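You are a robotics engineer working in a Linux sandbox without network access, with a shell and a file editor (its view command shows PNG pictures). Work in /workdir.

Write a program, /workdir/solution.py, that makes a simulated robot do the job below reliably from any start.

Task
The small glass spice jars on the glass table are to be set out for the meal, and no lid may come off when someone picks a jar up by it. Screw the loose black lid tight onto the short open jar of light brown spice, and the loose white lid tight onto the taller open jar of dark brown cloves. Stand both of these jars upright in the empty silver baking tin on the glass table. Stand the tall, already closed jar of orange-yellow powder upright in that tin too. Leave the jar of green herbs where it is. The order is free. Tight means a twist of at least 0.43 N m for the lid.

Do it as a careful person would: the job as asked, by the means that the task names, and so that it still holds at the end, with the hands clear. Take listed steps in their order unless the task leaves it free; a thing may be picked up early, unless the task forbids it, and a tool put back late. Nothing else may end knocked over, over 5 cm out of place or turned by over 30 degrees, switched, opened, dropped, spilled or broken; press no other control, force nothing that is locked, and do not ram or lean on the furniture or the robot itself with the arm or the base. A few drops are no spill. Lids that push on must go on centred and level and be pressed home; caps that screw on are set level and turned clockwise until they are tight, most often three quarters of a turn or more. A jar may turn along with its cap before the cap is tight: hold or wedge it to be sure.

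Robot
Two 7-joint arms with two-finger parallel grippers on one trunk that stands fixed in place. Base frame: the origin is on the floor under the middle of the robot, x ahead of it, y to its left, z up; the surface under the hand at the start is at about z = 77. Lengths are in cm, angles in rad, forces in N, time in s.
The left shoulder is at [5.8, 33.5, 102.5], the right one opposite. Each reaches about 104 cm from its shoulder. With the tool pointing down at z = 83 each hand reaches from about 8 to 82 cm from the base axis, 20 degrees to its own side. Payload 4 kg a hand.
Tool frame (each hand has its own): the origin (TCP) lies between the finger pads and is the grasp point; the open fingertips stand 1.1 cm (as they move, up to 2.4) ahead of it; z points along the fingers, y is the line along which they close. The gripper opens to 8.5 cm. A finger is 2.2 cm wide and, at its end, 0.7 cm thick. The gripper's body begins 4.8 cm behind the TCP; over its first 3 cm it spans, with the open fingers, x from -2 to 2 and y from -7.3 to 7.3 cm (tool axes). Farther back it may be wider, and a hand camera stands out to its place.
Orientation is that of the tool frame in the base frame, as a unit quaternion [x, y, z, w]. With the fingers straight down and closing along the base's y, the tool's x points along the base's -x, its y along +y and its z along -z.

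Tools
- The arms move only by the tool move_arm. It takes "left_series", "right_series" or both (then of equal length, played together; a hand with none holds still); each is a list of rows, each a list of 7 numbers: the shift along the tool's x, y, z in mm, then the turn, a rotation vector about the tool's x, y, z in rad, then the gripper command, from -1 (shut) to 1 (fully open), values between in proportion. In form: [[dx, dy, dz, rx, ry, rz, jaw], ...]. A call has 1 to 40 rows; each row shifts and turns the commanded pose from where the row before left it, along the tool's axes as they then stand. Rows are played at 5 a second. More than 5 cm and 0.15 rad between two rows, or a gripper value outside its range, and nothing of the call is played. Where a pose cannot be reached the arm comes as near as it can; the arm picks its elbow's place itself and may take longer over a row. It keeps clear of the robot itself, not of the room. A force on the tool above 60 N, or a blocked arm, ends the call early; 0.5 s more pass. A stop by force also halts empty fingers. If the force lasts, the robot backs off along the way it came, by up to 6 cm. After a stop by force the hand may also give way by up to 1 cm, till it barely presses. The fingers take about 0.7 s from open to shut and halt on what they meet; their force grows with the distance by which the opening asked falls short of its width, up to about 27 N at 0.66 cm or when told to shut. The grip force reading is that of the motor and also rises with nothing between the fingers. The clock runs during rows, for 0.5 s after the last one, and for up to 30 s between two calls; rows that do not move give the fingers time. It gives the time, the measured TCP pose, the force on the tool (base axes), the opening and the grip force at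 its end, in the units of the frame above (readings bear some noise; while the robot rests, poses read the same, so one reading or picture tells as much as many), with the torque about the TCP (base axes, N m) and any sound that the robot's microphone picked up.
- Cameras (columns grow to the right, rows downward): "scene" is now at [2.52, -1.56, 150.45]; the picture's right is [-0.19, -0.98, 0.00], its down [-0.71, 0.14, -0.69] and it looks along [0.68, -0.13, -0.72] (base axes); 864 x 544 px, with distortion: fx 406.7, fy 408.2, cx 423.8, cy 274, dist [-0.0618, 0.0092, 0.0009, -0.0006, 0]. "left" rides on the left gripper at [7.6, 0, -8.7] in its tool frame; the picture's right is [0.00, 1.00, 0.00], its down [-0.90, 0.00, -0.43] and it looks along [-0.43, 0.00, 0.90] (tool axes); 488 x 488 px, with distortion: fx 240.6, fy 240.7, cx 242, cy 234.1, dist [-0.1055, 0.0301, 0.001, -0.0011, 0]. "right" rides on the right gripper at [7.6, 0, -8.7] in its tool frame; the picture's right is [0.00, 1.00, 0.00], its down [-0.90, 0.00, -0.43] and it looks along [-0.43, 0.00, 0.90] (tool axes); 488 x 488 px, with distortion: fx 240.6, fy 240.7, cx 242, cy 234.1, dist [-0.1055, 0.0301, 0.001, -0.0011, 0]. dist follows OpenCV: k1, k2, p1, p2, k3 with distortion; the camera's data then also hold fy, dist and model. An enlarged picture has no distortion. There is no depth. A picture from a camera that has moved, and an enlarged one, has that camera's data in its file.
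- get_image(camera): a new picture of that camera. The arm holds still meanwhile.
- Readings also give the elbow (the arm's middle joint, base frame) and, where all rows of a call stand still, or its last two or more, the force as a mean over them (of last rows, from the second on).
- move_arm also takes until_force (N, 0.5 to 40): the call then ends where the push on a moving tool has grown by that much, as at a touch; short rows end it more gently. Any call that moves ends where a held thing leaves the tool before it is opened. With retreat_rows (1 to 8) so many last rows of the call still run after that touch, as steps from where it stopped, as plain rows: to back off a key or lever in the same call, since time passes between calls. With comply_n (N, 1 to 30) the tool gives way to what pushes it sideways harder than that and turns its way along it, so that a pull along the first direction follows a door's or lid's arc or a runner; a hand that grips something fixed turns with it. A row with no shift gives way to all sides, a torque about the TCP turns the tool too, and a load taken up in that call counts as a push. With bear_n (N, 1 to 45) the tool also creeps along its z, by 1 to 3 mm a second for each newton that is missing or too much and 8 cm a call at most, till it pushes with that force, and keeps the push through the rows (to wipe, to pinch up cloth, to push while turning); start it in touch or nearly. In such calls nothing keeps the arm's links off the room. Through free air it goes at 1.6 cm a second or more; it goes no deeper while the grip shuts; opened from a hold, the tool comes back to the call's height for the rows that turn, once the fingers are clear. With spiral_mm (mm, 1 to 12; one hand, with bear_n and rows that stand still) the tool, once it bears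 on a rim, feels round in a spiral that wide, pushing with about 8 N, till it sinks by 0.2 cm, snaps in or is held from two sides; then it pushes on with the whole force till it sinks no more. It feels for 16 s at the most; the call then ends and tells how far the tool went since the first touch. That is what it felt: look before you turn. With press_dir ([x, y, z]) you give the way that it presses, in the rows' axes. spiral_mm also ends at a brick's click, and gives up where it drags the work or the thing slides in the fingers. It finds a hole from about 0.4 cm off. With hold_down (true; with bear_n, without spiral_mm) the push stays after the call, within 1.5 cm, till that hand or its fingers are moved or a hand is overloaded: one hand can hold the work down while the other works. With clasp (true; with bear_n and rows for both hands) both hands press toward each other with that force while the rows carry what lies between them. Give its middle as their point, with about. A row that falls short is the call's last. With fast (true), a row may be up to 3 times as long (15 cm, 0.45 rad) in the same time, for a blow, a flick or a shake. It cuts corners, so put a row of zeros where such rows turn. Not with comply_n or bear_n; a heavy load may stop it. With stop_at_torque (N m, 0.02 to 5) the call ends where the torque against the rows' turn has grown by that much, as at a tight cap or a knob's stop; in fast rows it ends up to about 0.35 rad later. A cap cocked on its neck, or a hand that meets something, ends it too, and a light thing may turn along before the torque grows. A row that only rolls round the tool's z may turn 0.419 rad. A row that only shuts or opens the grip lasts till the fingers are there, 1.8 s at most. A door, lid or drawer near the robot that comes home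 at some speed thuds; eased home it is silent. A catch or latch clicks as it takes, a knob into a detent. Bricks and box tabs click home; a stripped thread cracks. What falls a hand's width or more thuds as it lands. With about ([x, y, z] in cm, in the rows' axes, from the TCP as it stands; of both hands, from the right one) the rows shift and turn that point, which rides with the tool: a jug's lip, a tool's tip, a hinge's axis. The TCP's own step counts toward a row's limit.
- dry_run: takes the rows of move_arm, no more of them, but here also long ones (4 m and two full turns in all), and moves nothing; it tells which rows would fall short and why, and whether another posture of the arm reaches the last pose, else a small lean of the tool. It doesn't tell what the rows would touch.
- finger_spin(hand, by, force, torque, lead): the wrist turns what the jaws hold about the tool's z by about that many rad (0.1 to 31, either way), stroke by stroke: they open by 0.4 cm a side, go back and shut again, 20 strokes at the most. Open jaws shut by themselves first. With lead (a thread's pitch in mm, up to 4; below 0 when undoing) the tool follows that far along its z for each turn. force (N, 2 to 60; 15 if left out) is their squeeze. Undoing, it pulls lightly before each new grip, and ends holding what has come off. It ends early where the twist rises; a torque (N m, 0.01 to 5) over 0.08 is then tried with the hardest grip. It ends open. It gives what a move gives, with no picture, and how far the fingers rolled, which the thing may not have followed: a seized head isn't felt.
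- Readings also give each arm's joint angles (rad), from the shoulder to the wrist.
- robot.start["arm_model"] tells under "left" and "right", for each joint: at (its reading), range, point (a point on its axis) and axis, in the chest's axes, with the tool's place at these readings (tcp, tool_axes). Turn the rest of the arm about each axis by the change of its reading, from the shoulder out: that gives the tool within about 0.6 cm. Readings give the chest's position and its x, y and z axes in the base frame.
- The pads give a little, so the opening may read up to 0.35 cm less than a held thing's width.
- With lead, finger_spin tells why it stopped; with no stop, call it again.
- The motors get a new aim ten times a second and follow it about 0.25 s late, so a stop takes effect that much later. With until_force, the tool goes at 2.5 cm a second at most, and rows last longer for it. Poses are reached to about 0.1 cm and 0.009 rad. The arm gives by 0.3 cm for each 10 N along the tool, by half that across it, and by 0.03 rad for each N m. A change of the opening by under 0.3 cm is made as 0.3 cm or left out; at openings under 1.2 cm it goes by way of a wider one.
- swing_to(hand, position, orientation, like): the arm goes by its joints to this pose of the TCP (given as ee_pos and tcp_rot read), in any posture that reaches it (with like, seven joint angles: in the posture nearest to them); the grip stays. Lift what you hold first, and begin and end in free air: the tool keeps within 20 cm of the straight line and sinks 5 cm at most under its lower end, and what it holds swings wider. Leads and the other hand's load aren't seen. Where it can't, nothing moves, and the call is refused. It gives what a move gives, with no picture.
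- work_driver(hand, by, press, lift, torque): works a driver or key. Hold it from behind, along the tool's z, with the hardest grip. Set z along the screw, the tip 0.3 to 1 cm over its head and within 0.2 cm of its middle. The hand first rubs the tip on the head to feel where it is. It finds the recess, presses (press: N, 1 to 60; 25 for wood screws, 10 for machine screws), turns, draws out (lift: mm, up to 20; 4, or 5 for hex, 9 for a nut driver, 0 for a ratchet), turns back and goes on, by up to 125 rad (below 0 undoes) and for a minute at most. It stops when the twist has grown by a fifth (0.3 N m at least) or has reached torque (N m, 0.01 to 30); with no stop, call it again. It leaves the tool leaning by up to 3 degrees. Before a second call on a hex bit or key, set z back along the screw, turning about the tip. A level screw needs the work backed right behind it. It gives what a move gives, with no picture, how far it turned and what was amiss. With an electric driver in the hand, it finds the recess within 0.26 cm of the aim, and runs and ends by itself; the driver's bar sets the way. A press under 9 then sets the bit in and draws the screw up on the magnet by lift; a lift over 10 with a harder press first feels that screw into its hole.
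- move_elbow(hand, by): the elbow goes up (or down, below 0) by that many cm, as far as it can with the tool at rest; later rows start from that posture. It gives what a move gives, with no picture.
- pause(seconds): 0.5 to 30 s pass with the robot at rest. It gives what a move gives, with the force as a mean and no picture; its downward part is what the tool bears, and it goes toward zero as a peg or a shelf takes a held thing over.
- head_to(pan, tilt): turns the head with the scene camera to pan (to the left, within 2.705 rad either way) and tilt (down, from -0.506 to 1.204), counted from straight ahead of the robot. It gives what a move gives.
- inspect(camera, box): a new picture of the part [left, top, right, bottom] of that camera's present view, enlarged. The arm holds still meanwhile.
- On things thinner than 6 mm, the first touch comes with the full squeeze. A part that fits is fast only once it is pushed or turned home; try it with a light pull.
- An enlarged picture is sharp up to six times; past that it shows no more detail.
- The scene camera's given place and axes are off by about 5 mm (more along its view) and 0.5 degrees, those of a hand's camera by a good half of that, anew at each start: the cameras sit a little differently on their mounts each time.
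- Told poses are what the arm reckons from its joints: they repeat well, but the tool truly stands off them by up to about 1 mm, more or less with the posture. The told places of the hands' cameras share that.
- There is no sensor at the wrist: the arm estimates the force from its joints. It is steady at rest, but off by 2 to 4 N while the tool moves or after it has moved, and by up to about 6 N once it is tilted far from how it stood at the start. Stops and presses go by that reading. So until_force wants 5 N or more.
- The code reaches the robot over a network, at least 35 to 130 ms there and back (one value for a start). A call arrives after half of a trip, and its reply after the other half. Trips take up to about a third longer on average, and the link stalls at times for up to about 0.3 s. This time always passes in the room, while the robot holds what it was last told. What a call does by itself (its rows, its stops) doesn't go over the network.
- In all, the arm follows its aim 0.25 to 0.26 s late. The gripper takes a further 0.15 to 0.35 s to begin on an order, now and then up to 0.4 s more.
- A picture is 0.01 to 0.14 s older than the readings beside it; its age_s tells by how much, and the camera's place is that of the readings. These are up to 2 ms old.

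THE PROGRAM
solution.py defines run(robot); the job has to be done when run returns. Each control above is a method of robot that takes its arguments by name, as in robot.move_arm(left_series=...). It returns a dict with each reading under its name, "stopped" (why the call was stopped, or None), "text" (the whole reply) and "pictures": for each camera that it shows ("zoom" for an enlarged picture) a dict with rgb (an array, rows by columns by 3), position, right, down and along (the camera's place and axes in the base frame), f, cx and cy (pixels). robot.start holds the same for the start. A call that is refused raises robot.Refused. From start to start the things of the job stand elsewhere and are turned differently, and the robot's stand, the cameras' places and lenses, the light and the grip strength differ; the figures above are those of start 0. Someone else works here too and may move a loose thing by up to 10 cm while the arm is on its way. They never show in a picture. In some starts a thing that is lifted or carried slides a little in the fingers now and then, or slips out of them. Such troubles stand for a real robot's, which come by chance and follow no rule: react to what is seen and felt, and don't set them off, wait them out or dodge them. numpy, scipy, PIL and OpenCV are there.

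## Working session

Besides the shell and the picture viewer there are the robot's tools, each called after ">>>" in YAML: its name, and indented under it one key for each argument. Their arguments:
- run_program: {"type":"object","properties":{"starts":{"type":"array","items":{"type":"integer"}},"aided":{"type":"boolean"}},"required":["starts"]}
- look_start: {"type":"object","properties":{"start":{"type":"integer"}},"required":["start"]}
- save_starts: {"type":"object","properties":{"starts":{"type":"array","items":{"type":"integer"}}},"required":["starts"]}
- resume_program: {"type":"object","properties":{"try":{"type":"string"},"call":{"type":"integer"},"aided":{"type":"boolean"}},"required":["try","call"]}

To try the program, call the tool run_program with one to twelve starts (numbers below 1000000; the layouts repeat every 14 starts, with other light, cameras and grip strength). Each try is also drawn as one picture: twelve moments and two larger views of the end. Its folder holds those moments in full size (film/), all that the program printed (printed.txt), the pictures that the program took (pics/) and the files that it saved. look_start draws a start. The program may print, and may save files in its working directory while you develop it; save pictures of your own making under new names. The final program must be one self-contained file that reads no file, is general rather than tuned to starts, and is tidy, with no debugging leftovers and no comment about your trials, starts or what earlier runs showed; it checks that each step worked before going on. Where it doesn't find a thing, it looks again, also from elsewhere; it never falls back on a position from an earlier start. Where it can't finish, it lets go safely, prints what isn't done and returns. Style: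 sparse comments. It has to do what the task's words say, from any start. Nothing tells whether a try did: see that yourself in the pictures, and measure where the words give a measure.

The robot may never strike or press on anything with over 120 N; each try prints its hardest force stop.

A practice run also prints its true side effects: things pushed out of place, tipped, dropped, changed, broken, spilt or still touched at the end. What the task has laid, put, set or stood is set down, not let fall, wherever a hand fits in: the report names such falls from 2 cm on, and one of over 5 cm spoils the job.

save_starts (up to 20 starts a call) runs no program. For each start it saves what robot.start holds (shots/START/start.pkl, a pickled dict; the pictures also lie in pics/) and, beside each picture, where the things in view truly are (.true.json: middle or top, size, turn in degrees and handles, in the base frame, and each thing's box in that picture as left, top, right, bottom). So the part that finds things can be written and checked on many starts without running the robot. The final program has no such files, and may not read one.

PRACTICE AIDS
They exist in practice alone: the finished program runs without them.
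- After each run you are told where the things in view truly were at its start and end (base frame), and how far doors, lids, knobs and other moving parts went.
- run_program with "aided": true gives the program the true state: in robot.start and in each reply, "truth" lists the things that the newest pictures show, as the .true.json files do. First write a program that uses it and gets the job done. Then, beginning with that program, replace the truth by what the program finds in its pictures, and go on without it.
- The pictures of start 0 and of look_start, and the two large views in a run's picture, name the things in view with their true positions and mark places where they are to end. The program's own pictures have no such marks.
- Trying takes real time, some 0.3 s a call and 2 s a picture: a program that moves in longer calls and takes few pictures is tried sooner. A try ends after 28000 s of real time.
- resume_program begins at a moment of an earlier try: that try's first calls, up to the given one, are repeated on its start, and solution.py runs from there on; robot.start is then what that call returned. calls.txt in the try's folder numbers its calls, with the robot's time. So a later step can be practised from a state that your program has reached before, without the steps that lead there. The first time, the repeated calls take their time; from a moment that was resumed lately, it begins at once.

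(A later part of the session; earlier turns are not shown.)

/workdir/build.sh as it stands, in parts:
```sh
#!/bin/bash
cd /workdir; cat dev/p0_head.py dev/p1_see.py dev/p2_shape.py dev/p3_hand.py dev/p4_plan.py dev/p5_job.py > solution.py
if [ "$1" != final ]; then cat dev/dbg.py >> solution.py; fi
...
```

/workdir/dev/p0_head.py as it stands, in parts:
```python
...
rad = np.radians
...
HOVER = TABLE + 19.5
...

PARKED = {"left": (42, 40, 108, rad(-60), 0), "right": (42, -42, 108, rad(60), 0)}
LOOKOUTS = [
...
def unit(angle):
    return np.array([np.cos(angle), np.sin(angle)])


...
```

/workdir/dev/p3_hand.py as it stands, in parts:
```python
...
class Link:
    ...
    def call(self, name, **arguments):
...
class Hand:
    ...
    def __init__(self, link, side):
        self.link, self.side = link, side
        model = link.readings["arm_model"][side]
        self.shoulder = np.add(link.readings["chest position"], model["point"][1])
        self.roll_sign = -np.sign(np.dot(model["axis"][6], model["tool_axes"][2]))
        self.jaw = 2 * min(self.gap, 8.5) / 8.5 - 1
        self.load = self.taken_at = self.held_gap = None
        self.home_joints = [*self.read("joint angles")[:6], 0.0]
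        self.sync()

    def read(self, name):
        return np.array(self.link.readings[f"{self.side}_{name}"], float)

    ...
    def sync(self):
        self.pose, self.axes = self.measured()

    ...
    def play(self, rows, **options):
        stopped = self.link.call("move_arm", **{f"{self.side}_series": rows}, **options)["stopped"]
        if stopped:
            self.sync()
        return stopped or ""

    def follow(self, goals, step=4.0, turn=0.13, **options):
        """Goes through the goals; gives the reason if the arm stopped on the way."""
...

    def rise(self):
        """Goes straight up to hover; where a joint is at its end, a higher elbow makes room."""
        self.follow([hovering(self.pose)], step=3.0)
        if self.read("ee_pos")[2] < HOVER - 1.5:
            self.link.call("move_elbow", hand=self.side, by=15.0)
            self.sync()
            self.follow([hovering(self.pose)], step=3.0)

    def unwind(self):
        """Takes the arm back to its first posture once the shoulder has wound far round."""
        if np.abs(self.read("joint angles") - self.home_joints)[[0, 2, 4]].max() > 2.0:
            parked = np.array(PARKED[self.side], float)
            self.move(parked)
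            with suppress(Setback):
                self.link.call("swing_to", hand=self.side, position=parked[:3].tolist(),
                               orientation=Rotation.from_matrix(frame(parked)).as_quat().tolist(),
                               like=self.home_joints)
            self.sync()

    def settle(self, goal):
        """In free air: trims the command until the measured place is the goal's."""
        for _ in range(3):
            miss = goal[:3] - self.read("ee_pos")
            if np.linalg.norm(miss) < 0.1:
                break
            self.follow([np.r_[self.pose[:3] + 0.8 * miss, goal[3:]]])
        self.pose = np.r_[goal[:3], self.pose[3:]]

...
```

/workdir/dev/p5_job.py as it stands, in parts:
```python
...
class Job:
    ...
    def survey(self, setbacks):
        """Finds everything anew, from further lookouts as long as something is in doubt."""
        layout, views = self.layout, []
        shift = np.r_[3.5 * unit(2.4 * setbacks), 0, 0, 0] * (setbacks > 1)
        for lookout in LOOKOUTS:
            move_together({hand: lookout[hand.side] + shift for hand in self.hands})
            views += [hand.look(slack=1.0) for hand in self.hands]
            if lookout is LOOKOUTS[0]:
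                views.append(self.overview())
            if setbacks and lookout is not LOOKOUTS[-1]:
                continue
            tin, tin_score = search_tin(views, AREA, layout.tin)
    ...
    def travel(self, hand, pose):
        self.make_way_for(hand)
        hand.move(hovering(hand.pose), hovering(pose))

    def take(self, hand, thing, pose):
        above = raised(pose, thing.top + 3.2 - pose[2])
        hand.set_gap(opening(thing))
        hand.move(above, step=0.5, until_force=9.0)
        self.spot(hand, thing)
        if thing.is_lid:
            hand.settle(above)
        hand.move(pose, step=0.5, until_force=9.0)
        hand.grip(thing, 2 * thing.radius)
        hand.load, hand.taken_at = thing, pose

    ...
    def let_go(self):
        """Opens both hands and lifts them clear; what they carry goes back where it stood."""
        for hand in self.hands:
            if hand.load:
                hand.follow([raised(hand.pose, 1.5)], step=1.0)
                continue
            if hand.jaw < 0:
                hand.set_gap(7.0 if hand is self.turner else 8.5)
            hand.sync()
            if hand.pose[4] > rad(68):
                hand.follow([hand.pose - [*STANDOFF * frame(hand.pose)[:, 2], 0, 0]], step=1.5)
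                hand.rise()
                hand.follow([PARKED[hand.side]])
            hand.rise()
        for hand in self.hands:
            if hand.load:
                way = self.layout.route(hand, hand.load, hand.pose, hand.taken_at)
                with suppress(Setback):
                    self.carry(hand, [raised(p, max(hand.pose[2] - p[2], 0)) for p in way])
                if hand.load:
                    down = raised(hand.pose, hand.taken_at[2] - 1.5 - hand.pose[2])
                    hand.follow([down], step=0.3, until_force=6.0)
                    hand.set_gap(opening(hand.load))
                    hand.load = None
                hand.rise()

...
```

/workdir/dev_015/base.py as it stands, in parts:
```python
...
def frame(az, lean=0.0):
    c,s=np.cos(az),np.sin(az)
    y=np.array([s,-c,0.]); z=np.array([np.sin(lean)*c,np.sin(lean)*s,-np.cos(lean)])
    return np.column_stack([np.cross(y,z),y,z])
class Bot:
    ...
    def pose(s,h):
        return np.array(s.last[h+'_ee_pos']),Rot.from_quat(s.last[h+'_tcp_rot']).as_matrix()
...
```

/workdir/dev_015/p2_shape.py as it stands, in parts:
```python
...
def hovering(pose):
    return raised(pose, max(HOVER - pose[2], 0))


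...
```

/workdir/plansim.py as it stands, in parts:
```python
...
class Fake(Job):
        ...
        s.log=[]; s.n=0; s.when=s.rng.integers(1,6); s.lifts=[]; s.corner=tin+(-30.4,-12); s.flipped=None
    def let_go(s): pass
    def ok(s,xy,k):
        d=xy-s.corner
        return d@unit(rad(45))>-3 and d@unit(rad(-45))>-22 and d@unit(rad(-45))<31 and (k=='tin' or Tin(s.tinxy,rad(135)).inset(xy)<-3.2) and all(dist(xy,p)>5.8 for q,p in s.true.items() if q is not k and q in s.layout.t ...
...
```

```bash
cd /workdir; grep -v "^    search" runs/016_start30/log.txt | grep -v "get_image\|inspect\|head_to" | sed -e 's/move_arm //' -e 's/, /,/g' | cut -c1-400 | head -50
```

```text
JOINTS [array([-0.49, 0.16,-0.35, 1.59, 0.05, 1.41, 1.19]),array([ 3.05,-1.44, 1.65, 1.26, 1.78, 1.15,-0.8 ])]
1 [let_go>rise] t553.2 r p[73.96,0.15,85.97] az26.0 ln29.9 F[-0.1,-2.5,-0.7] Tz0.13/0.15 g8.03/0.1 J[ 3.1 -1.4  1.6  1.2  1.8  1.2 -0.7]  || right hand out of reach,approached as far as the arm can: row 3 (row 3: joint 1 at its end (1 is at the shoulder); short by 1.7 cm and 0.0 rad)
    TRUTH cumin[73.8,0.4,80.8]T0 bakin[74.2,3.5,78.5]T0 clove[83.0,0.2,82.0]T0 turme[71.2,11.9,83.0]T0 lid[73.8,0.4,83.9]T0 lid[83.0,0.2,86.3]T0 orega[90.5,-15.6,81.1]T0
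2 move_elbow [let_go>rise] t554.2 r p[73.97,0.12,85.97] az25.9 ln30.0 F[-0.2,-1.8,-1.0] Tz0.12/0.13 g8.03/0.0 J[ 3.1 -1.4  1.7  1.2  1.7  1.2 -0.8] hand=right by=15.0 || right hand out of reach,approached as far as the arm can: row 1
3 [let_go>rise] t555.2 r p[73.92,-0.03,87.95] az25.5 ln29.8 F[0.1,-2.0,-0.7] Tz0.12/0.15 g8.03/0.1 J[ 3.1 -1.3  1.7  1.2  1.6  1.2 -0.7]  || right hand out of reach,approached as far as the arm can: row 2 (row 2: joint 1 at its end (1 is at the shoulder); short by 1.8 cm and 0.0 rad)
4 [unwind>move] t558.8 r p[41.69,-42.03,99.47] az59.7 ln0.4 F[1.4,0.6,-1.1] Tz0.01/-0.01 g8.03/0.0 J[ 2.  -1.   1.2  1.8  1.   1.8  0.2] 
!!! the right hand did not get there (fell short)
5 [survey>move_together] t561.1 l p[57.0,28.99,109.99] az-90.1 ln35.1 F[-0.4,0.6,0.9] Tz0.24/-0.01 g6.98/0.0 J[-0.5  0.6 -0.5  1.1 -0.3  1.5  1.7] t561.1 r p[58.04,-27.9,109.93] az89.9 ln31.8 F[-0.2,-0.8,-3.1] Tz0.24/-0.01 g8.03/0.0 J[ 2.4 -1.2  1.1  1.1  0.9  1.8  0.8] 
11 [survey>move_together] t564.4 l p[66.01,22.0,106.05] az-55.1 ln32.0 F[-0.6,0.9,-0.8] Tz0.1/-0.08 g6.98/0.0 J[-0.2  0.5 -0.3  1.3 -0.3  1.   1.1] t564.4 r p[66.06,-22.07,105.96] az50.1 ln32.0 F[-1.2,-0.9,-1.8] Tz0.1/-0.08 g8.03/0.0 J[ 2.4 -1.1  1.3  1.4  1.1  1.4  0.1] 
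14 [survey>move_together] t566.6 l p[43.98,19.92,106.03] az-64.9 ln24.8 F[-1.5,1.9,1.0] Tz0.2/0.27 g6.98/0.0 J[-0.3  0.1 -0.4  1.8 -0.4  1.1  1.2] t566.6 r p[45.95,-23.99,105.99] az59.7 ln25.1 F[2.5,1.0,-1.7] Tz0.2/0.27 g8.03/0.1 J[ 2.2 -1.   1.   1.8  0.9  1.4 -0.1] 
17 [survey>look_closer>travel>make_way_for>park>move] t576.4 r p[42.07,-41.98,108.01] az60.3 ln0.1 F[0.1,1.2,-1.0] Tz0.19/-0.06 g8.03/0.1 J[ 2.  -0.8  1.2  1.6  0.8  1.8  0.4] 
18 [survey>look_closer>travel>move] t578.5 l p[67.73,13.02,102.41] az-18.1 ln19.7 F[0.4,2.5,0.2] Tz0.07/-0.07 g6.98/0.0 J[ 0.3  0.6  0.   1.2 -0.   1.   0. ] 
20 [survey>look_closer>travel>make_way_for>park>move] t581.4 l p[41.89,40.03,107.94] az-59.7 ln0.4 F[-1.0,1.2,1.0] Tz-0.01/-0.19 g6.98/0.0 J[-0.2  0.1 -0.   1.6  0.   1.4  1.2] 
21 [survey>look_closer>travel>move] t585.2 r p[67.76,-5.07,102.96] az29.5 ln18.2 F[-0.6,-1.2,1.0] Tz-0.12/-0.07 g8.03/0.1 J[ 3.1 -1.   1.6  1.   1.2  1.5 -0.4]  || right hand out of reach,approached as far as the arm can: row 13 (row 13: joint 1 at its end (1 is at the shoulder); short by 2.9 cm and 0.035 rad)
!!! the right hand did not get there (fell short)
22 [unwind>move] t588.5 r p[41.84,-41.92,108.09] az59.7 ln0.1 F[1.2,0.4,-1.1] Tz-0.24/-0.04 g8.03/0.0 J[ 1.9 -0.8  1.2  1.6  0.8  1.8  0.4] 
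23 swing_to [unwind] t596.8 r p[42.02,-42.02,108.01] az59.8 ln0.2 F[1.6,0.0,-0.6] Tz-0.08/0.03 g8.03/0.2 J[-1.1  0.3 -1.1  1.6  0.3  1.4  1. ] hand=right position=[42.0,-42.0,108.0] orientation=[0.8660254037844387,0.5,0.0,0.0] like=[0.012,0.326,-0.641,1.405,0.194,1.473,0]
24 [survey>move_together] t599.0 l p[57.35,25.56,109.96] az-90.0 ln34.7 F[-0.8,0.2,1.9] Tz0.31/-0.01 g6.98/0.1 J[-0.3  0.5 -0.2  1.2 -0.5  1.5  1.7] t599.0 r p[58.32,-31.37,110.08] az90.4 ln31.9 F[1.2,-1.2,-0.9] Tz0.31/-0.01 g8.03/0.0 J[-0.7  0.8 -1.2  1.   0.2  1.6  1.4] 
30 [survey>move_together] t602.4 l p[66.34,18.57,106.0] az-54.9 ln32.1 F[-0.1,1.2,0.7] Tz-0.07/-0.05 g6.98/0.0 J[-0.   0.5 -0.1  1.3 -0.5  1.   1.1] t602.4 r p[66.24,-25.52,106.08] az49.7 ln32.2 F[0.1,-2.5,-3.3] Tz-0.07/-0.05 g8.03/0.2 J[-0.6  0.7 -1.   1.3  0.2  1.   0.7] 
33 [survey>move_together] t604.5 l p[44.27,16.5,106.08] az-64.9 ln25.1 F[-0.7,2.6,1.0] Tz-0.02/-0.04 g6.98/0.0 J[-0.   0.1 -0.2  1.8 -0.4  1.   1.2] t604.5 r p[46.3,-27.58,106.0] az60.0 ln25.0 F[1.3,-1.8,-2.5] Tz-0.02/-0.04 g8.03/0.0 J[-1.2  0.3 -1.3  1.8 -0.   1.   1. ] 
36 [survey>look_closer>travel>make_way_for>park>move] t614.6 r p[42.07,-42.04,107.97] az60.1 ln0.3 F[2.7,0.8,-0.3] Tz-0.05/0.03 g8.03/0.1 J[-1.1  0.3 -1.1  1.6  0.3  1.4  1. ] 
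37 [survey>look_closer>travel>move] t617.0 l p[67.53,12.89,102.42] az-18.7 ln19.7 F[-1.0,2.1,0.6] Tz-0.03/-0.04 g6.98/0.1 J[ 0.4  0.6  0.1  1.2 -0.1  1.   0.1] 
39 [survey>look_closer>travel>make_way_for>park>move] t619.8 l p[42.03,39.97,108.01] az-60.1 ln0.3 F[-0.2,1.5,0.3] Tz0.06/-0.06 g6.98/0.0 J[-0.2  0.1  0.   1.6 -0.   1.4  1.2] 
40 [survey>look_closer>travel>move] t623.1 r p[70.33,-1.47,102.53] az26.2 ln19.9 F[0.1,-0.5,-0.2] Tz-0.08/0.1 g8.03/0.0 J[ 0.2  0.9 -0.7  0.8  0.6  1.3 -0.2] 
!!! neither hand can move the jar of light brown spice
42 [survey>move_together] t625.8 l p[59.13,31.82,110.06] az-90.0 ln35.2 F[-1.3,2.3,1.8] Tz0.16/0.07 g6.98/0.1 J[-0.4  0.6 -0.1  1.  -0.5  1.7  1.8] t625.8 r p[60.05,-25.27,109.95] az89.7 ln32.4 F[1.6,-1.4,-0.5] Tz0.16/0.07 g8.03/0.0 J[-0.6  0.9 -1.3  1.   0.3  1.5  1.2] 
48 [survey>move_together] t629.0 l p[68.15,24.79,106.01] az-55.4 ln32.2 F[-0.1,2.6,2.1] Tz0.0/0.06 g6.98/0.0 J[-0.1  0.6  0.   1.2 -0.6  1.2  1.3] t629.0 r p[68.06,-19.16,105.96] az50.1 ln31.9 F[1.7,-2.3,-0.9] Tz0.0/0.06 g8.03/0.0 J[-0.5  0.7 -1.   1.2  0.4  1.   0.5] 
51 [survey>move_together] t631.1 l p[46.11,22.6,106.01] az-64.4 ln24.9 F[-0.9,1.7,0.6] Tz-0.03/0.1 g6.98/0.0 J[-0.   0.1 -0.   1.8 -0.4  1.1  1.3] t631.1 r p[48.12,-21.28,106.07] az59.8 ln24.6 F[2.0,-0.2,-0.1] Tz-0.03/0.1 g8.03/0.0 J[-1.   0.4 -1.4  1.7  0.2  1.   0.6] 
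54 [survey>look_closer>travel>make_way_for>park>move] t640.6 r p[42.13,-42.03,107.96] az60.3 ln0.6 F[2.6,0.8,-1.2] Tz0.02/-0.17 g8.03/0.1 J[-1.2  0.4 -1.3  1.6  0.4  1.5  0.9] 
55 [survey>look_closer>travel>move] t642.9 l p[67.47,12.79,102.38] az-18.6 ln19.6 F[0.5,2.6,1.1] Tz-0.04/-0.17 g6.98/0.1 J[ 0.4  0.6  0.2  1.2 -0.2  1.   0.1] 
57 [survey>look_closer>travel>make_way_for>park>move] t645.7 l p[42.06,40.01,108.02] az-60.3 ln0.5 F[0.3,1.6,0.0] Tz0.02/-0.1 g6.98/0.1 J[-0.1  0.1  0.1  1.6 -0.   1.4  1.3] 
58 [survey>look_closer>travel>move] t649.0 r p[70.04,-1.44,102.51] az26.2 ln20.0 F[-0.5,-1.7,-3.4] Tz0.01/0.05 g8.03/0.1 J[ 0.2  0.9 -0.8  0.8  0.7  1.3 -0.3] 
!!! neither hand can move the jar of light brown spice
60 [survey>move_together] t651.8 l p[53.63,28.48,109.96] az-89.7 ln34.8 F[-2.0,0.2,1.1] Tz0.23/0.15 g6.98/0.0 J[-0.2  0.4  0.   1.3 -0.6  1.6  1.9] t651.8 r p[54.57,-28.68,109.87] az90.0 ln32.4 F[2.6,0.2,-1.8] Tz0.23/0.15 g8.03/0.1 J[-0.8  0.9 -1.5  1.2  0.4  1.5  1.1] 
66 [survey>move_together] t655.1 l p[62.51,21.33,106.12] az-55.1 ln32.3 F[-0.5,1.9,1.1] Tz0.0/0.03 g6.98/0.1 J[ 0.   0.4  0.1  1.4 -0.6  1.1  1.3] t655.1 r p[62.54,-22.66,105.88] az50.1 ln31.8 F[1.3,-1.3,-2.6] Tz0.0/0.03 g8.03/0.1 J[-0.7  0.7 -1.3  1.4  0.4  1.   0.4] 
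69 [survey>move_together] t657.2 l p[40.51,19.45,105.93] az-65.3 ln24.9 F[0.2,1.0,1.6] Tz-0.11/-0.13 g6.98/0.1 J[ 0.1 -0.   0.1  1.9 -0.4  1.1  1.3] t657.2 r p[42.44,-24.55,106.1] az60.0 ln25.3 F[-0.4,-1.1,-1.2] Tz-0.11/-0.13 g8.03/0.0 J[-1.3  0.5 -1.7  1.9  0.3  1.   0.6] 
!!! neither hand can move the jar of light brown spice
72 [survey>move_together] t667.2 l p[59.97,27.19,109.82] az-90.0 ln34.9 F[-0.5,1.5,1.1] Tz0.08/0.0 g6.98/0.1 J[-0.2  0.6  0.1  1.  -0.7  1.7  1.8] t667.2 r p[61.04,-29.81,109.83] az90.1 ln31.7 F[0.7,0.5,-3.5] Tz0.08/0.0 g8.03/0.0 J[-0.7  1.  -1.4  0.9  0.5  1.7  1.2] 
78 [survey>move_together] t670.5 l p[68.98,20.14,106.17] az-54.8 ln32.5 F[-0.6,2.7,0.4] Tz0.14/0.0 g6.98/0.1 J[ 0.1  0.6  0.2  1.2 -0.7  1.2  1.2] t670.5 r p[69.01,-23.99,106.12] az49.8 ln32.2 F[0.6,-1.6,-1.6] Tz0.14/0.0 g8.03/0.0 J[-0.6  0.8 -1.2  1.2  0.5  1.1  0.5] 
81 [survey>move_together] t673.4 l p[47.04,18.14,106.06] az-64.9 ln24.8 F[-0.1,2.3,2.2] Tz0.01/0.24 g6.98/0.1 J[ 0.3  0.1  0.2  1.8 -0.5  1.1  1.3] t673.4 r p[48.92,-25.88,106.01] az60.0 ln25.2 F[2.4,0.0,-1.9] Tz0.01/0.24 g8.03/0.0 J[-1.1  0.6 -1.6  1.7  0.4  1.1  0.6] 
!!! neither hand can move the jar of light brown spice
84 [survey>move_together] t683.4 l p[56.07,32.25,109.96] az-90.3 ln35.0 F[0.2,1.6,1.2] Tz-0.13/-0.05 g6.98/0.1 J[-0.2  0.5  0.2  1.1 -0.7  1.7  2. ] t683.4 r p[57.14,-24.61,109.96] az90.2 ln31.8 F[0.5,-1.8,-0.4] Tz-0.13/-0.05 g8.03/0.1 J[-0.7  0.9 -1.5  1.1  0.5  1.5  1. ] 
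90 [survey>move_together] t687.4 l p[65.05,25.52,105.98] az-54.9 ln32.1 F[-0.8,2.4,1.8] Tz0.19/0.09 g6.98/0.1 J[ 0.1  0.5  0.3  1.3 -0.7  1.2  1.4] t687.4 r p[65.05,-18.6,106.03] az49.7 ln32.2 F[1.0,-1.2,-2.5] Tz0.19/0.09 g8.03/0.1 J[-0.6  0.7 -1.2  1.4  0.5  1.   0.3] 
93 [survey>move_together] t689.4 l p[43.07,23.3,106.02] az-65.2 ln25.0 F[-0.1,0.7,1.9] Tz0.1/0.04 g6.98/0.1 J[ 0.2  0.   0.3  1.9 -0.5  1.1  1.4] t689.4 r p[45.1,-20.7,106.08] az59.9 ln25.1 F[2.5,-1.6,-1.1] Tz0.1/0.04 g8.03/0.0 J[-1.1  0.5 -1.7  1.8  0.4  1.   0.4] 
!!! neither hand can move the jar of light brown spice
96 [survey>move_together] t698.1 l p[55.45,25.98,109.89] az-89.8 ln34.8 F[0.5,1.8,2.5] Tz-0.01/0.14 g6.98/0.0 J[-0.1  0.5  0.3  1.2 -0.7  1.6  1.9] t698.1 r p[56.45,-31.03,109.98] az90.4 ln32.0 F[1.4,0.0,-0.1] Tz-0.01/0.14 g8.03/0.1 J[-0.8  1.  -1.6  1.1  0.5  1.6  1.1] 
102 [survey>move_together] t701.5 l p[64.35,18.92,106.04] az-55.2 ln32.0 F[1.7,1.8,0.9] Tz-0.08/0.17 g6.98/0.0 J[ 0.3  0.5  0.4  1.4 -0.7  1.1  1.3] t701.5 r p[64.41,-25.11,106.03] az49.7 ln31.9 F[0.4,-1.8,-1.8] Tz-0.08/0.17 g8.03/0.0 J[-0.7  0.8 -1.3  1.4  0.5  1.   0.4] 
105 [survey>move_together] t703.5 l p[42.34,16.85,105.99] az-65.0 ln25.3 F[-0.4,2.7,1.3] Tz-0.06/0.06 g6.98/0.0 J[ 0.4  0.   0.3  1.9 -0.4  1.   1.2] t703.5 r p[44.3,-27.21,105.92] az60.0 ln24.8 F[1.6,-2.6,-0.9] Tz-0.06/0.06 g8.03/0.0 J[-1.3  0.6 -1.7  1.8  0.4  1.1  0.5] 
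!!! neither hand can move the jar of light brown spice
108 [survey>move_together] t713.7 l p[60.29,30.2,109.91] az-89.9 ln34.7 F[-0.3,1.7,1.2] Tz0.02/-0.11 g6.98/0.1 J[-0.1  0.6  0.3  1.  -0.8  1.8  1.9] t713.7 r p[61.32,-26.74,110.03] az90.0 ln31.8 F[0.1,-0.6,-1.6] Tz0.02/-0.11 g8.03/0.0 J[-0.6  1.  -1.5  0.9  0.5  1.7  1.1] 
```

```bash
cd /workdir && python3 - <<'EOF'
def sub(path, pairs):
    s=open(path).read()
    for a,b in pairs:
        assert s.count(a)==1,(path,a,s.count(a))
        s=s.replace(a,b)
    open(path,'w').write(s)
s=open('dev/p3_hand.py').read()
old=s[s.index("    def rise(self):"):s.index("    def settle(self, goal):")]
sub('dev/p3_hand.py',[(old,'''    def rise(self):
        """Goes straight up to hover, in several goes if the arm falls short."""
        for _ in range(6):
            self.follow([hovering(self.pose)], step=3.0)
            if self.read("ee_pos")[2] > HOVER - 1.5:
                break
            self.sync()

    def has_drifted(self):
        shoulder_turn, _, arm_roll = np.abs(self.read("joint angles") - ELBOW_UP)[:3]
        return shoulder_turn > 1.6 or arm_roll > 1.0

    def reset_posture(self):
        turn = Rotation.from_matrix(frame(self.pose)).as_quat()
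        with suppress(Setback):
            self.link.call("swing_to", hand=self.side, position=self.pose[:3].tolist(),
                           orientation=turn.tolist(), like=ELBOW_UP)
        self.sync()

'''),("""        self.home_joints = [*self.read("joint angles")[:6], 0.0]\n""","")])
sub('dev/p0_head.py',[("PARKED = {","""ELBOW_UP = [0.0, 0.35, -0.6, 1.4, 0.2, 1.5, 0.0]
IN_THE_OPEN = {"left": (48, 20, 110, rad(-40), 0), "right": (48, -20, 110, rad(40), 0)}
PARKED = {""")])
sub('dev/p5_job.py',[("""                for hand in self.hands:
                    hand.unwind()
""","""                self.unwind()
"""),
("""    def take(self, hand""",'''    def unwind(self):
        """The elbows wander from move to move; this keeps the joints off their ends."""
        for hand in self.hands:
            if hand.has_drifted():
                self.travel(hand, np.array(IN_THE_OPEN[hand.side]))
                hand.reset_posture()

    def take(self, hand'''),
("shift = np.r_[3.5 * unit(2.4 * setbacks), 0, 0, 0] * (setbacks > 1)","shift = np.array([-1.5, 0, -1.0, 0, 0]) * (max(setbacks - 1, 0) % 4)"),
])
s=open('plansim.py').read()
s=s.replace("    def let_go(s): pass\n","    def let_go(s): pass\n    def unwind(s): pass\n")
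open('plansim.py','w').write(s)
EOF
./build.sh x && OMP_NUM_THREADS=1 python3 plansim.py 0 1
```

```text
ok 14 of 14 steps 8.285714285714286 time 1.5726695912224906
```

>>> run_program:
  starts: [42,43,44,45,46,47,48,49,50,51,52,53]

```text
start 42: the program ran to its end; ended at 615 s after 350 calls; force stops 0; side effects: none; picture: runs/017_start42/film.png
truly, at the start (base frame, cm): cumin jar middle [67.0, -9.3, 80.4], turned 80.0 degrees; baking tin middle [74.2, 10.6, 78.5], turned 135.0 degrees; cloves jar middle [49.9, 9.8, 81.6], turned 165.0 degrees; turmeric jar middle [55.2, -6.7, 82.6], turned -144.0 degrees; lid middle [43.8, -1.4, 77.6], turned 135.0 degrees; lid middle [63.6, -21.2, 77.6], turned 135.0 degrees
truly, at the end (base frame, cm): cumin jar middle [71.2, 7.6, 80.8], turned 79.0 degrees; baking tin middle [74.2, 10.6, 78.5], turned 135.0 degrees; cloves jar middle [82.5, 7.6, 82.0], turned 173.0 degrees; turmeric jar middle [71.1, 18.8, 83.0], turned -117.0 degrees; lid middle [71.2, 7.6, 83.9], turned 24.0 degrees; lid middle [82.5, 7.6, 86.3], turned 28.0 degrees
The white lid is tightened to 0.82 N m.
Looking again: the jar of light brown spice slipped from the right hand.
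The black lid is tightened to 0.82 N m.

start 43: the program ran to its end; ended at 567 s after 329 calls; force stops 0; side effects: none; picture: runs/017_start43/film.png
truly, at the start (base frame, cm): cumin jar middle [75.4, -16.8, 80.4], turned -60.0 degrees; baking tin middle [74.2, 10.6, 78.5], turned 135.0 degrees; cloves jar middle [63.7, -2.1, 81.6], turned 132.0 degrees; turmeric jar middle [59.5, -11.8, 82.6], turned 97.0 degrees; lid middle [63.6, -21.2, 77.6], turned 135.0 degrees; lid middle [43.8, -1.4, 77.6], turned 135.0 degrees
truly, at the end (base frame, cm): cumin jar middle [68.6, 10.7, 80.8], turned -41.0 degrees; baking tin middle [74.2, 10.6, 78.5], turned 135.0 degrees; cloves jar middle [83.1, 7.9, 82.0], turned 151.0 degrees; turmeric jar middle [72.0, 19.3, 83.0], turned 156.0 degrees; lid middle [68.6, 10.7, 83.9], turned 33.0 degrees; lid middle [83.1, 7.9, 86.3], turned 28.0 degrees
The white lid is tightened to 0.82 N m.
The black lid is tightened to 0.90 N m.

start 44: the program ran to its end; ended at 561 s after 315 calls; force stops 0; side effects: none; picture: runs/017_start44/film.png
truly, at the start (base frame, cm): cumin jar middle [70.2, -17.7, 80.4], turned 56.0 degrees; baking tin middle [74.2, 3.5, 78.5], turned 135.0 degrees; cloves jar middle [47.5, 4.4, 81.6], turned 76.0 degrees; turmeric jar middle [52.8, -11.3, 82.6], turned -165.0 degrees; lid middle [43.8, -8.5, 77.6], turned 135.0 degrees; lid middle [63.6, -28.3, 77.6], turned 135.0 degrees
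truly, at the end (base frame, cm): cumin jar middle [68.6, 3.9, 80.8], turned 73.0 degrees; baking tin middle [74.2, 3.5, 78.5], turned 135.0 degrees; cloves jar middle [83.0, 0.7, 82.0], turned 85.0 degrees; turmeric jar middle [71.6, 11.8, 83.0], turned -139.0 degrees; lid middle [68.6, 3.9, 83.9], turned 42.0 degrees; lid middle [83.0, 0.7, 86.3], turned 43.0 degrees
The white lid is tightened to 0.86 N m.
The black lid is tightened to 0.86 N m.

start 45: the program ran to its end; ended at 569 s after 327 calls; force stops 0; side effects: none; picture: runs/017_start45/film.png
truly, at the start (base frame, cm): cumin jar middle [72.8, -14.2, 80.4], turned -126.0 degrees; baking tin middle [74.2, 10.6, 78.5], turned 135.0 degrees; cloves jar middle [57.5, 8.0, 81.6], turned -109.0 degrees; turmeric jar middle [60.3, -13.2, 82.6], turned -139.0 degrees; lid middle [43.8, -1.4, 77.6], turned 135.0 degrees; lid middle [63.6, -21.2, 77.6], turned 135.0 degrees
truly, at the end (base frame, cm): cumin jar middle [69.6, 9.4, 80.8], turned -112.0 degrees; baking tin middle [74.2, 10.6, 78.5], turned 135.0 degrees; cloves jar middle [82.7, 8.0, 82.0], turned -130.0 degrees; turmeric jar middle [71.4, 19.2, 83.0], turned -111.0 degrees; lid middle [69.6, 9.4, 83.9], turned 28.0 degrees; lid middle [82.7, 8.0, 86.3], turned -10.0 degrees
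The white lid is tightened to 0.74 N m.
The black lid is tightened to 0.79 N m.

start 46: the program ran to its end; ended at 570 s after 324 calls; force stops 0; side effects: none; picture: runs/017_start46/film.png
truly, at the start (base frame, cm): cumin jar middle [65.2, -12.3, 80.4], turned 178.0 degrees; baking tin middle [74.2, 10.6, 78.5], turned 135.0 degrees; cloves jar middle [51.3, 15.9, 81.6], turned -172.0 degrees; turmeric jar middle [52.5, -8.0, 82.6], turned 18.0 degrees; lid middle [63.6, -21.2, 77.6], turned 135.0 degrees; lid middle [43.8, -1.4, 77.6], turned 135.0 degrees
truly, at the end (base frame, cm): cumin jar middle [71.0, 7.1, 80.8], turned 172.0 degrees; baking tin middle [74.2, 10.6, 78.5], turned 135.0 degrees; cloves jar middle [82.6, 7.5, 82.0], turned -173.0 degrees; turmeric jar middle [71.3, 19.0, 83.0], turned 47.0 degrees; lid middle [71.0, 7.1, 83.9], turned 41.0 degrees; lid middle [82.6, 7.5, 86.3], turned 17.0 degrees
The white lid is tightened to 0.81 N m.
The black lid is tightened to 0.82 N m.

start 47: the program ran to its end; ended at 589 s after 326 calls; force stops 0; side effects: none; picture: runs/017_start47/film.png
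truly, at the start (base frame, cm): cumin jar middle [70.3, -8.1, 80.4], turned -104.0 degrees; baking tin middle [74.2, 10.6, 78.5], turned 135.0 degrees; cloves jar middle [48.8, 12.3, 81.6], turned 67.0 degrees; turmeric jar middle [54.0, 1.8, 82.6], turned 34.0 degrees; lid middle [63.6, -21.2, 77.6], turned 135.0 degrees; lid middle [43.8, -1.4, 77.6], turned 135.0 degrees
truly, at the end (base frame, cm): cumin jar middle [69.6, 9.3, 80.8], turned -100.0 degrees; baking tin middle [74.2, 10.6, 78.5], turned 135.0 degrees; cloves jar middle [82.9, 7.8, 82.0], turned 73.0 degrees; turmeric jar middle [71.2, 19.5, 83.0], turned 55.0 degrees; lid middle [69.6, 9.3, 83.9], turned 24.0 degrees; lid middle [82.9, 7.8, 86.3], turned 24.0 degrees
The white lid is tightened to 0.83 N m.
The black lid is tightened to 0.81 N m.

start 48: the program ran to its end; ended at 567 s after 325 calls; force stops 0; side effects: none; picture: runs/017_start48/film.png
truly, at the start (base frame, cm): cumin jar middle [72.6, -10.8, 80.4], turned 11.0 degrees; baking tin middle [77.8, 7.1, 78.5], turned 135.0 degrees; cloves jar middle [46.8, 4.5, 81.6], turned 134.0 degrees; turmeric jar middle [57.1, -10.3, 82.6], turned -22.0 degrees; lid middle [47.4, -4.9, 77.6], turned 135.0 degrees; lid middle [67.2, -24.7, 77.6], turned 135.0 degrees
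truly, at the end (base frame, cm): cumin jar middle [72.0, 7.1, 80.8], turned 18.0 degrees; baking tin middle [77.8, 7.1, 78.5], turned 135.0 degrees; cloves jar middle [86.2, 4.3, 82.0], turned 144.0 degrees; turmeric jar middle [74.9, 15.5, 83.0], turned 4.0 degrees; lid middle [72.0, 7.1, 83.9], turned 30.0 degrees; lid middle [86.2, 4.3, 86.3], turned 42.0 degrees
The white lid is tightened to 0.68 N m.
The black lid is tightened to 0.83 N m.

start 49: the program ran to its end; ended at 554 s after 327 calls; force stops 0; side effects: none; picture: runs/017_start49/film.png
truly, at the start (base frame, cm): cumin jar middle [72.3, -7.6, 80.4], turned 65.0 degrees; baking tin middle [74.2, 10.6, 78.5], turned 135.0 degrees; cloves jar middle [56.4, 0.9, 81.6], turned 27.0 degrees; turmeric jar middle [60.4, -13.4, 82.6], turned -136.0 degrees; lid middle [43.8, -1.4, 77.6], turned 135.0 degrees; lid middle [63.6, -21.2, 77.6], turned 135.0 degrees
truly, at the end (base frame, cm): cumin jar middle [71.2, 7.5, 80.8], turned 48.0 degrees; baking tin middle [74.2, 10.6, 78.5], turned 135.0 degrees; cloves jar middle [82.7, 7.5, 82.0], turned 31.0 degrees; turmeric jar middle [71.3, 18.9, 83.0], turned -108.0 degrees; lid middle [71.2, 7.5, 83.9], turned 19.0 degrees; lid middle [82.7, 7.5, 86.3], turned 21.0 degrees
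The white lid is tightened to 0.84 N m.
The black lid is tightened to 0.95 N m.

start 50: the program ran to its end; ended at 710 s after 389 calls; force stops 0; side effects: none; picture: runs/017_start50/film.png
truly, at the start (base frame, cm): cumin jar middle [79.9, -8.3, 80.4], turned 11.0 degrees; baking tin middle [81.3, 10.6, 78.5], turned 135.0 degrees; cloves jar middle [53.6, 9.8, 81.6], turned 164.0 degrees; turmeric jar middle [61.2, -7.9, 82.6], turned -99.0 degrees; lid middle [50.9, -1.4, 77.6], turned 135.0 degrees
truly, at the end (base frame, cm): cumin jar middle [76.0, 10.8, 80.8], turned 16.0 degrees; baking tin middle [81.3, 10.6, 78.5], turned 135.0 degrees; cloves jar middle [90.4, 7.9, 82.0], turned 174.0 degrees; turmeric jar middle [79.2, 19.2, 83.0], turned -74.0 degrees; lid middle [76.0, 10.8, 83.9], turned 31.0 degrees
The white lid is tightened to 1.04 N m.
Looking again: the jar of light brown spice has no level place to stand.
Looking again: the jar of light brown spice has no level place to stand.
The black lid is tightened to 0.80 N m.

start 51: the program ran to its end; ended at 596 s after 328 calls; force stops 0; side effects: none; picture: runs/017_start51/film.png
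truly, at the start (base frame, cm): cumin jar middle [67.2, -7.4, 80.4], turned -128.0 degrees; baking tin middle [74.2, 10.6, 78.5], turned 135.0 degrees; cloves jar middle [48.8, 9.6, 81.6], turned 28.0 degrees; turmeric jar middle [57.3, -1.3, 82.6], turned 51.0 degrees; lid middle [43.8, -1.4, 77.6], turned 135.0 degrees; lid middle [63.6, -21.2, 77.6], turned 135.0 degrees
truly, at the end (base frame, cm): cumin jar middle [71.1, 7.5, 80.8], turned -133.0 degrees; baking tin middle [74.2, 10.6, 78.5], turned 135.0 degrees; cloves jar middle [82.4, 7.7, 82.0], turned 34.0 degrees; turmeric jar middle [71.0, 18.7, 83.0], turned 72.0 degrees; lid middle [71.1, 7.5, 83.9], turned 18.0 degrees; lid middle [82.4, 7.7, 86.3], turned 28.0 degrees
The white lid is tightened to 0.80 N m.
The black lid is tightened to 0.74 N m.

start 52: the program ran to its end; ended at 599 s after 347 calls; force stops 0; side effects: none; picture: runs/017_start52/film.png
truly, at the start (base frame, cm): cumin jar middle [74.5, -17.5, 80.4], turned 50.0 degrees; baking tin middle [74.2, 10.6, 78.5], turned 135.0 degrees; cloves jar middle [64.0, -0.5, 81.6], turned -127.0 degrees; turmeric jar middle [59.0, -12.8, 82.6], turned 148.0 degrees; lid middle [43.8, -1.4, 77.6], turned 135.0 degrees; lid middle [63.6, -21.2, 77.6], turned 135.0 degrees
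truly, at the end (base frame, cm): cumin jar middle [68.6, 10.7, 80.8], turned 61.0 degrees; baking tin middle [74.2, 10.6, 78.5], turned 135.0 degrees; cloves jar middle [82.8, 7.6, 82.0], turned -119.0 degrees; turmeric jar middle [71.4, 19.3, 83.0], turned 177.0 degrees; lid middle [68.6, 10.7, 83.9], turned 34.0 degrees; lid middle [82.8, 7.6, 86.3], turned 19.0 degrees
The white lid is tightened to 0.83 N m.
The black lid is tightened to 0.73 N m.

start 53: the program ran to its end; ended at 605 s after 354 calls; force stops 0; side effects: none; picture: runs/017_start53/film.png
truly, at the start (base frame, cm): cumin jar middle [71.1, -2.8, 80.4], turned 0.0 degrees; baking tin middle [74.2, 17.7, 78.5], turned 135.0 degrees; cloves jar middle [56.1, 26.0, 81.6], turned 5.0 degrees; turmeric jar middle [61.1, 2.7, 82.6], turned -63.0 degrees; lid middle [63.6, -14.1, 77.6], turned 135.0 degrees; lid middle [43.8, 5.7, 77.6], turned 135.0 degrees
truly, at the end (base frame, cm): cumin jar middle [70.1, 16.6, 80.8], turned 56.0 degrees; baking tin middle [74.2, 17.7, 78.5], turned 135.0 degrees; cloves jar middle [83.1, 14.8, 82.0], turned -9.0 degrees; turmeric jar middle [71.6, 26.2, 83.0], turned -40.0 degrees; lid middle [70.1, 16.6, 83.9], turned 57.0 degrees; lid middle [83.1, 14.8, 86.3], turned 0.0 degrees
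The white lid is tightened to 0.81 N m.
The black lid is tightened to 0.74 N m.
```

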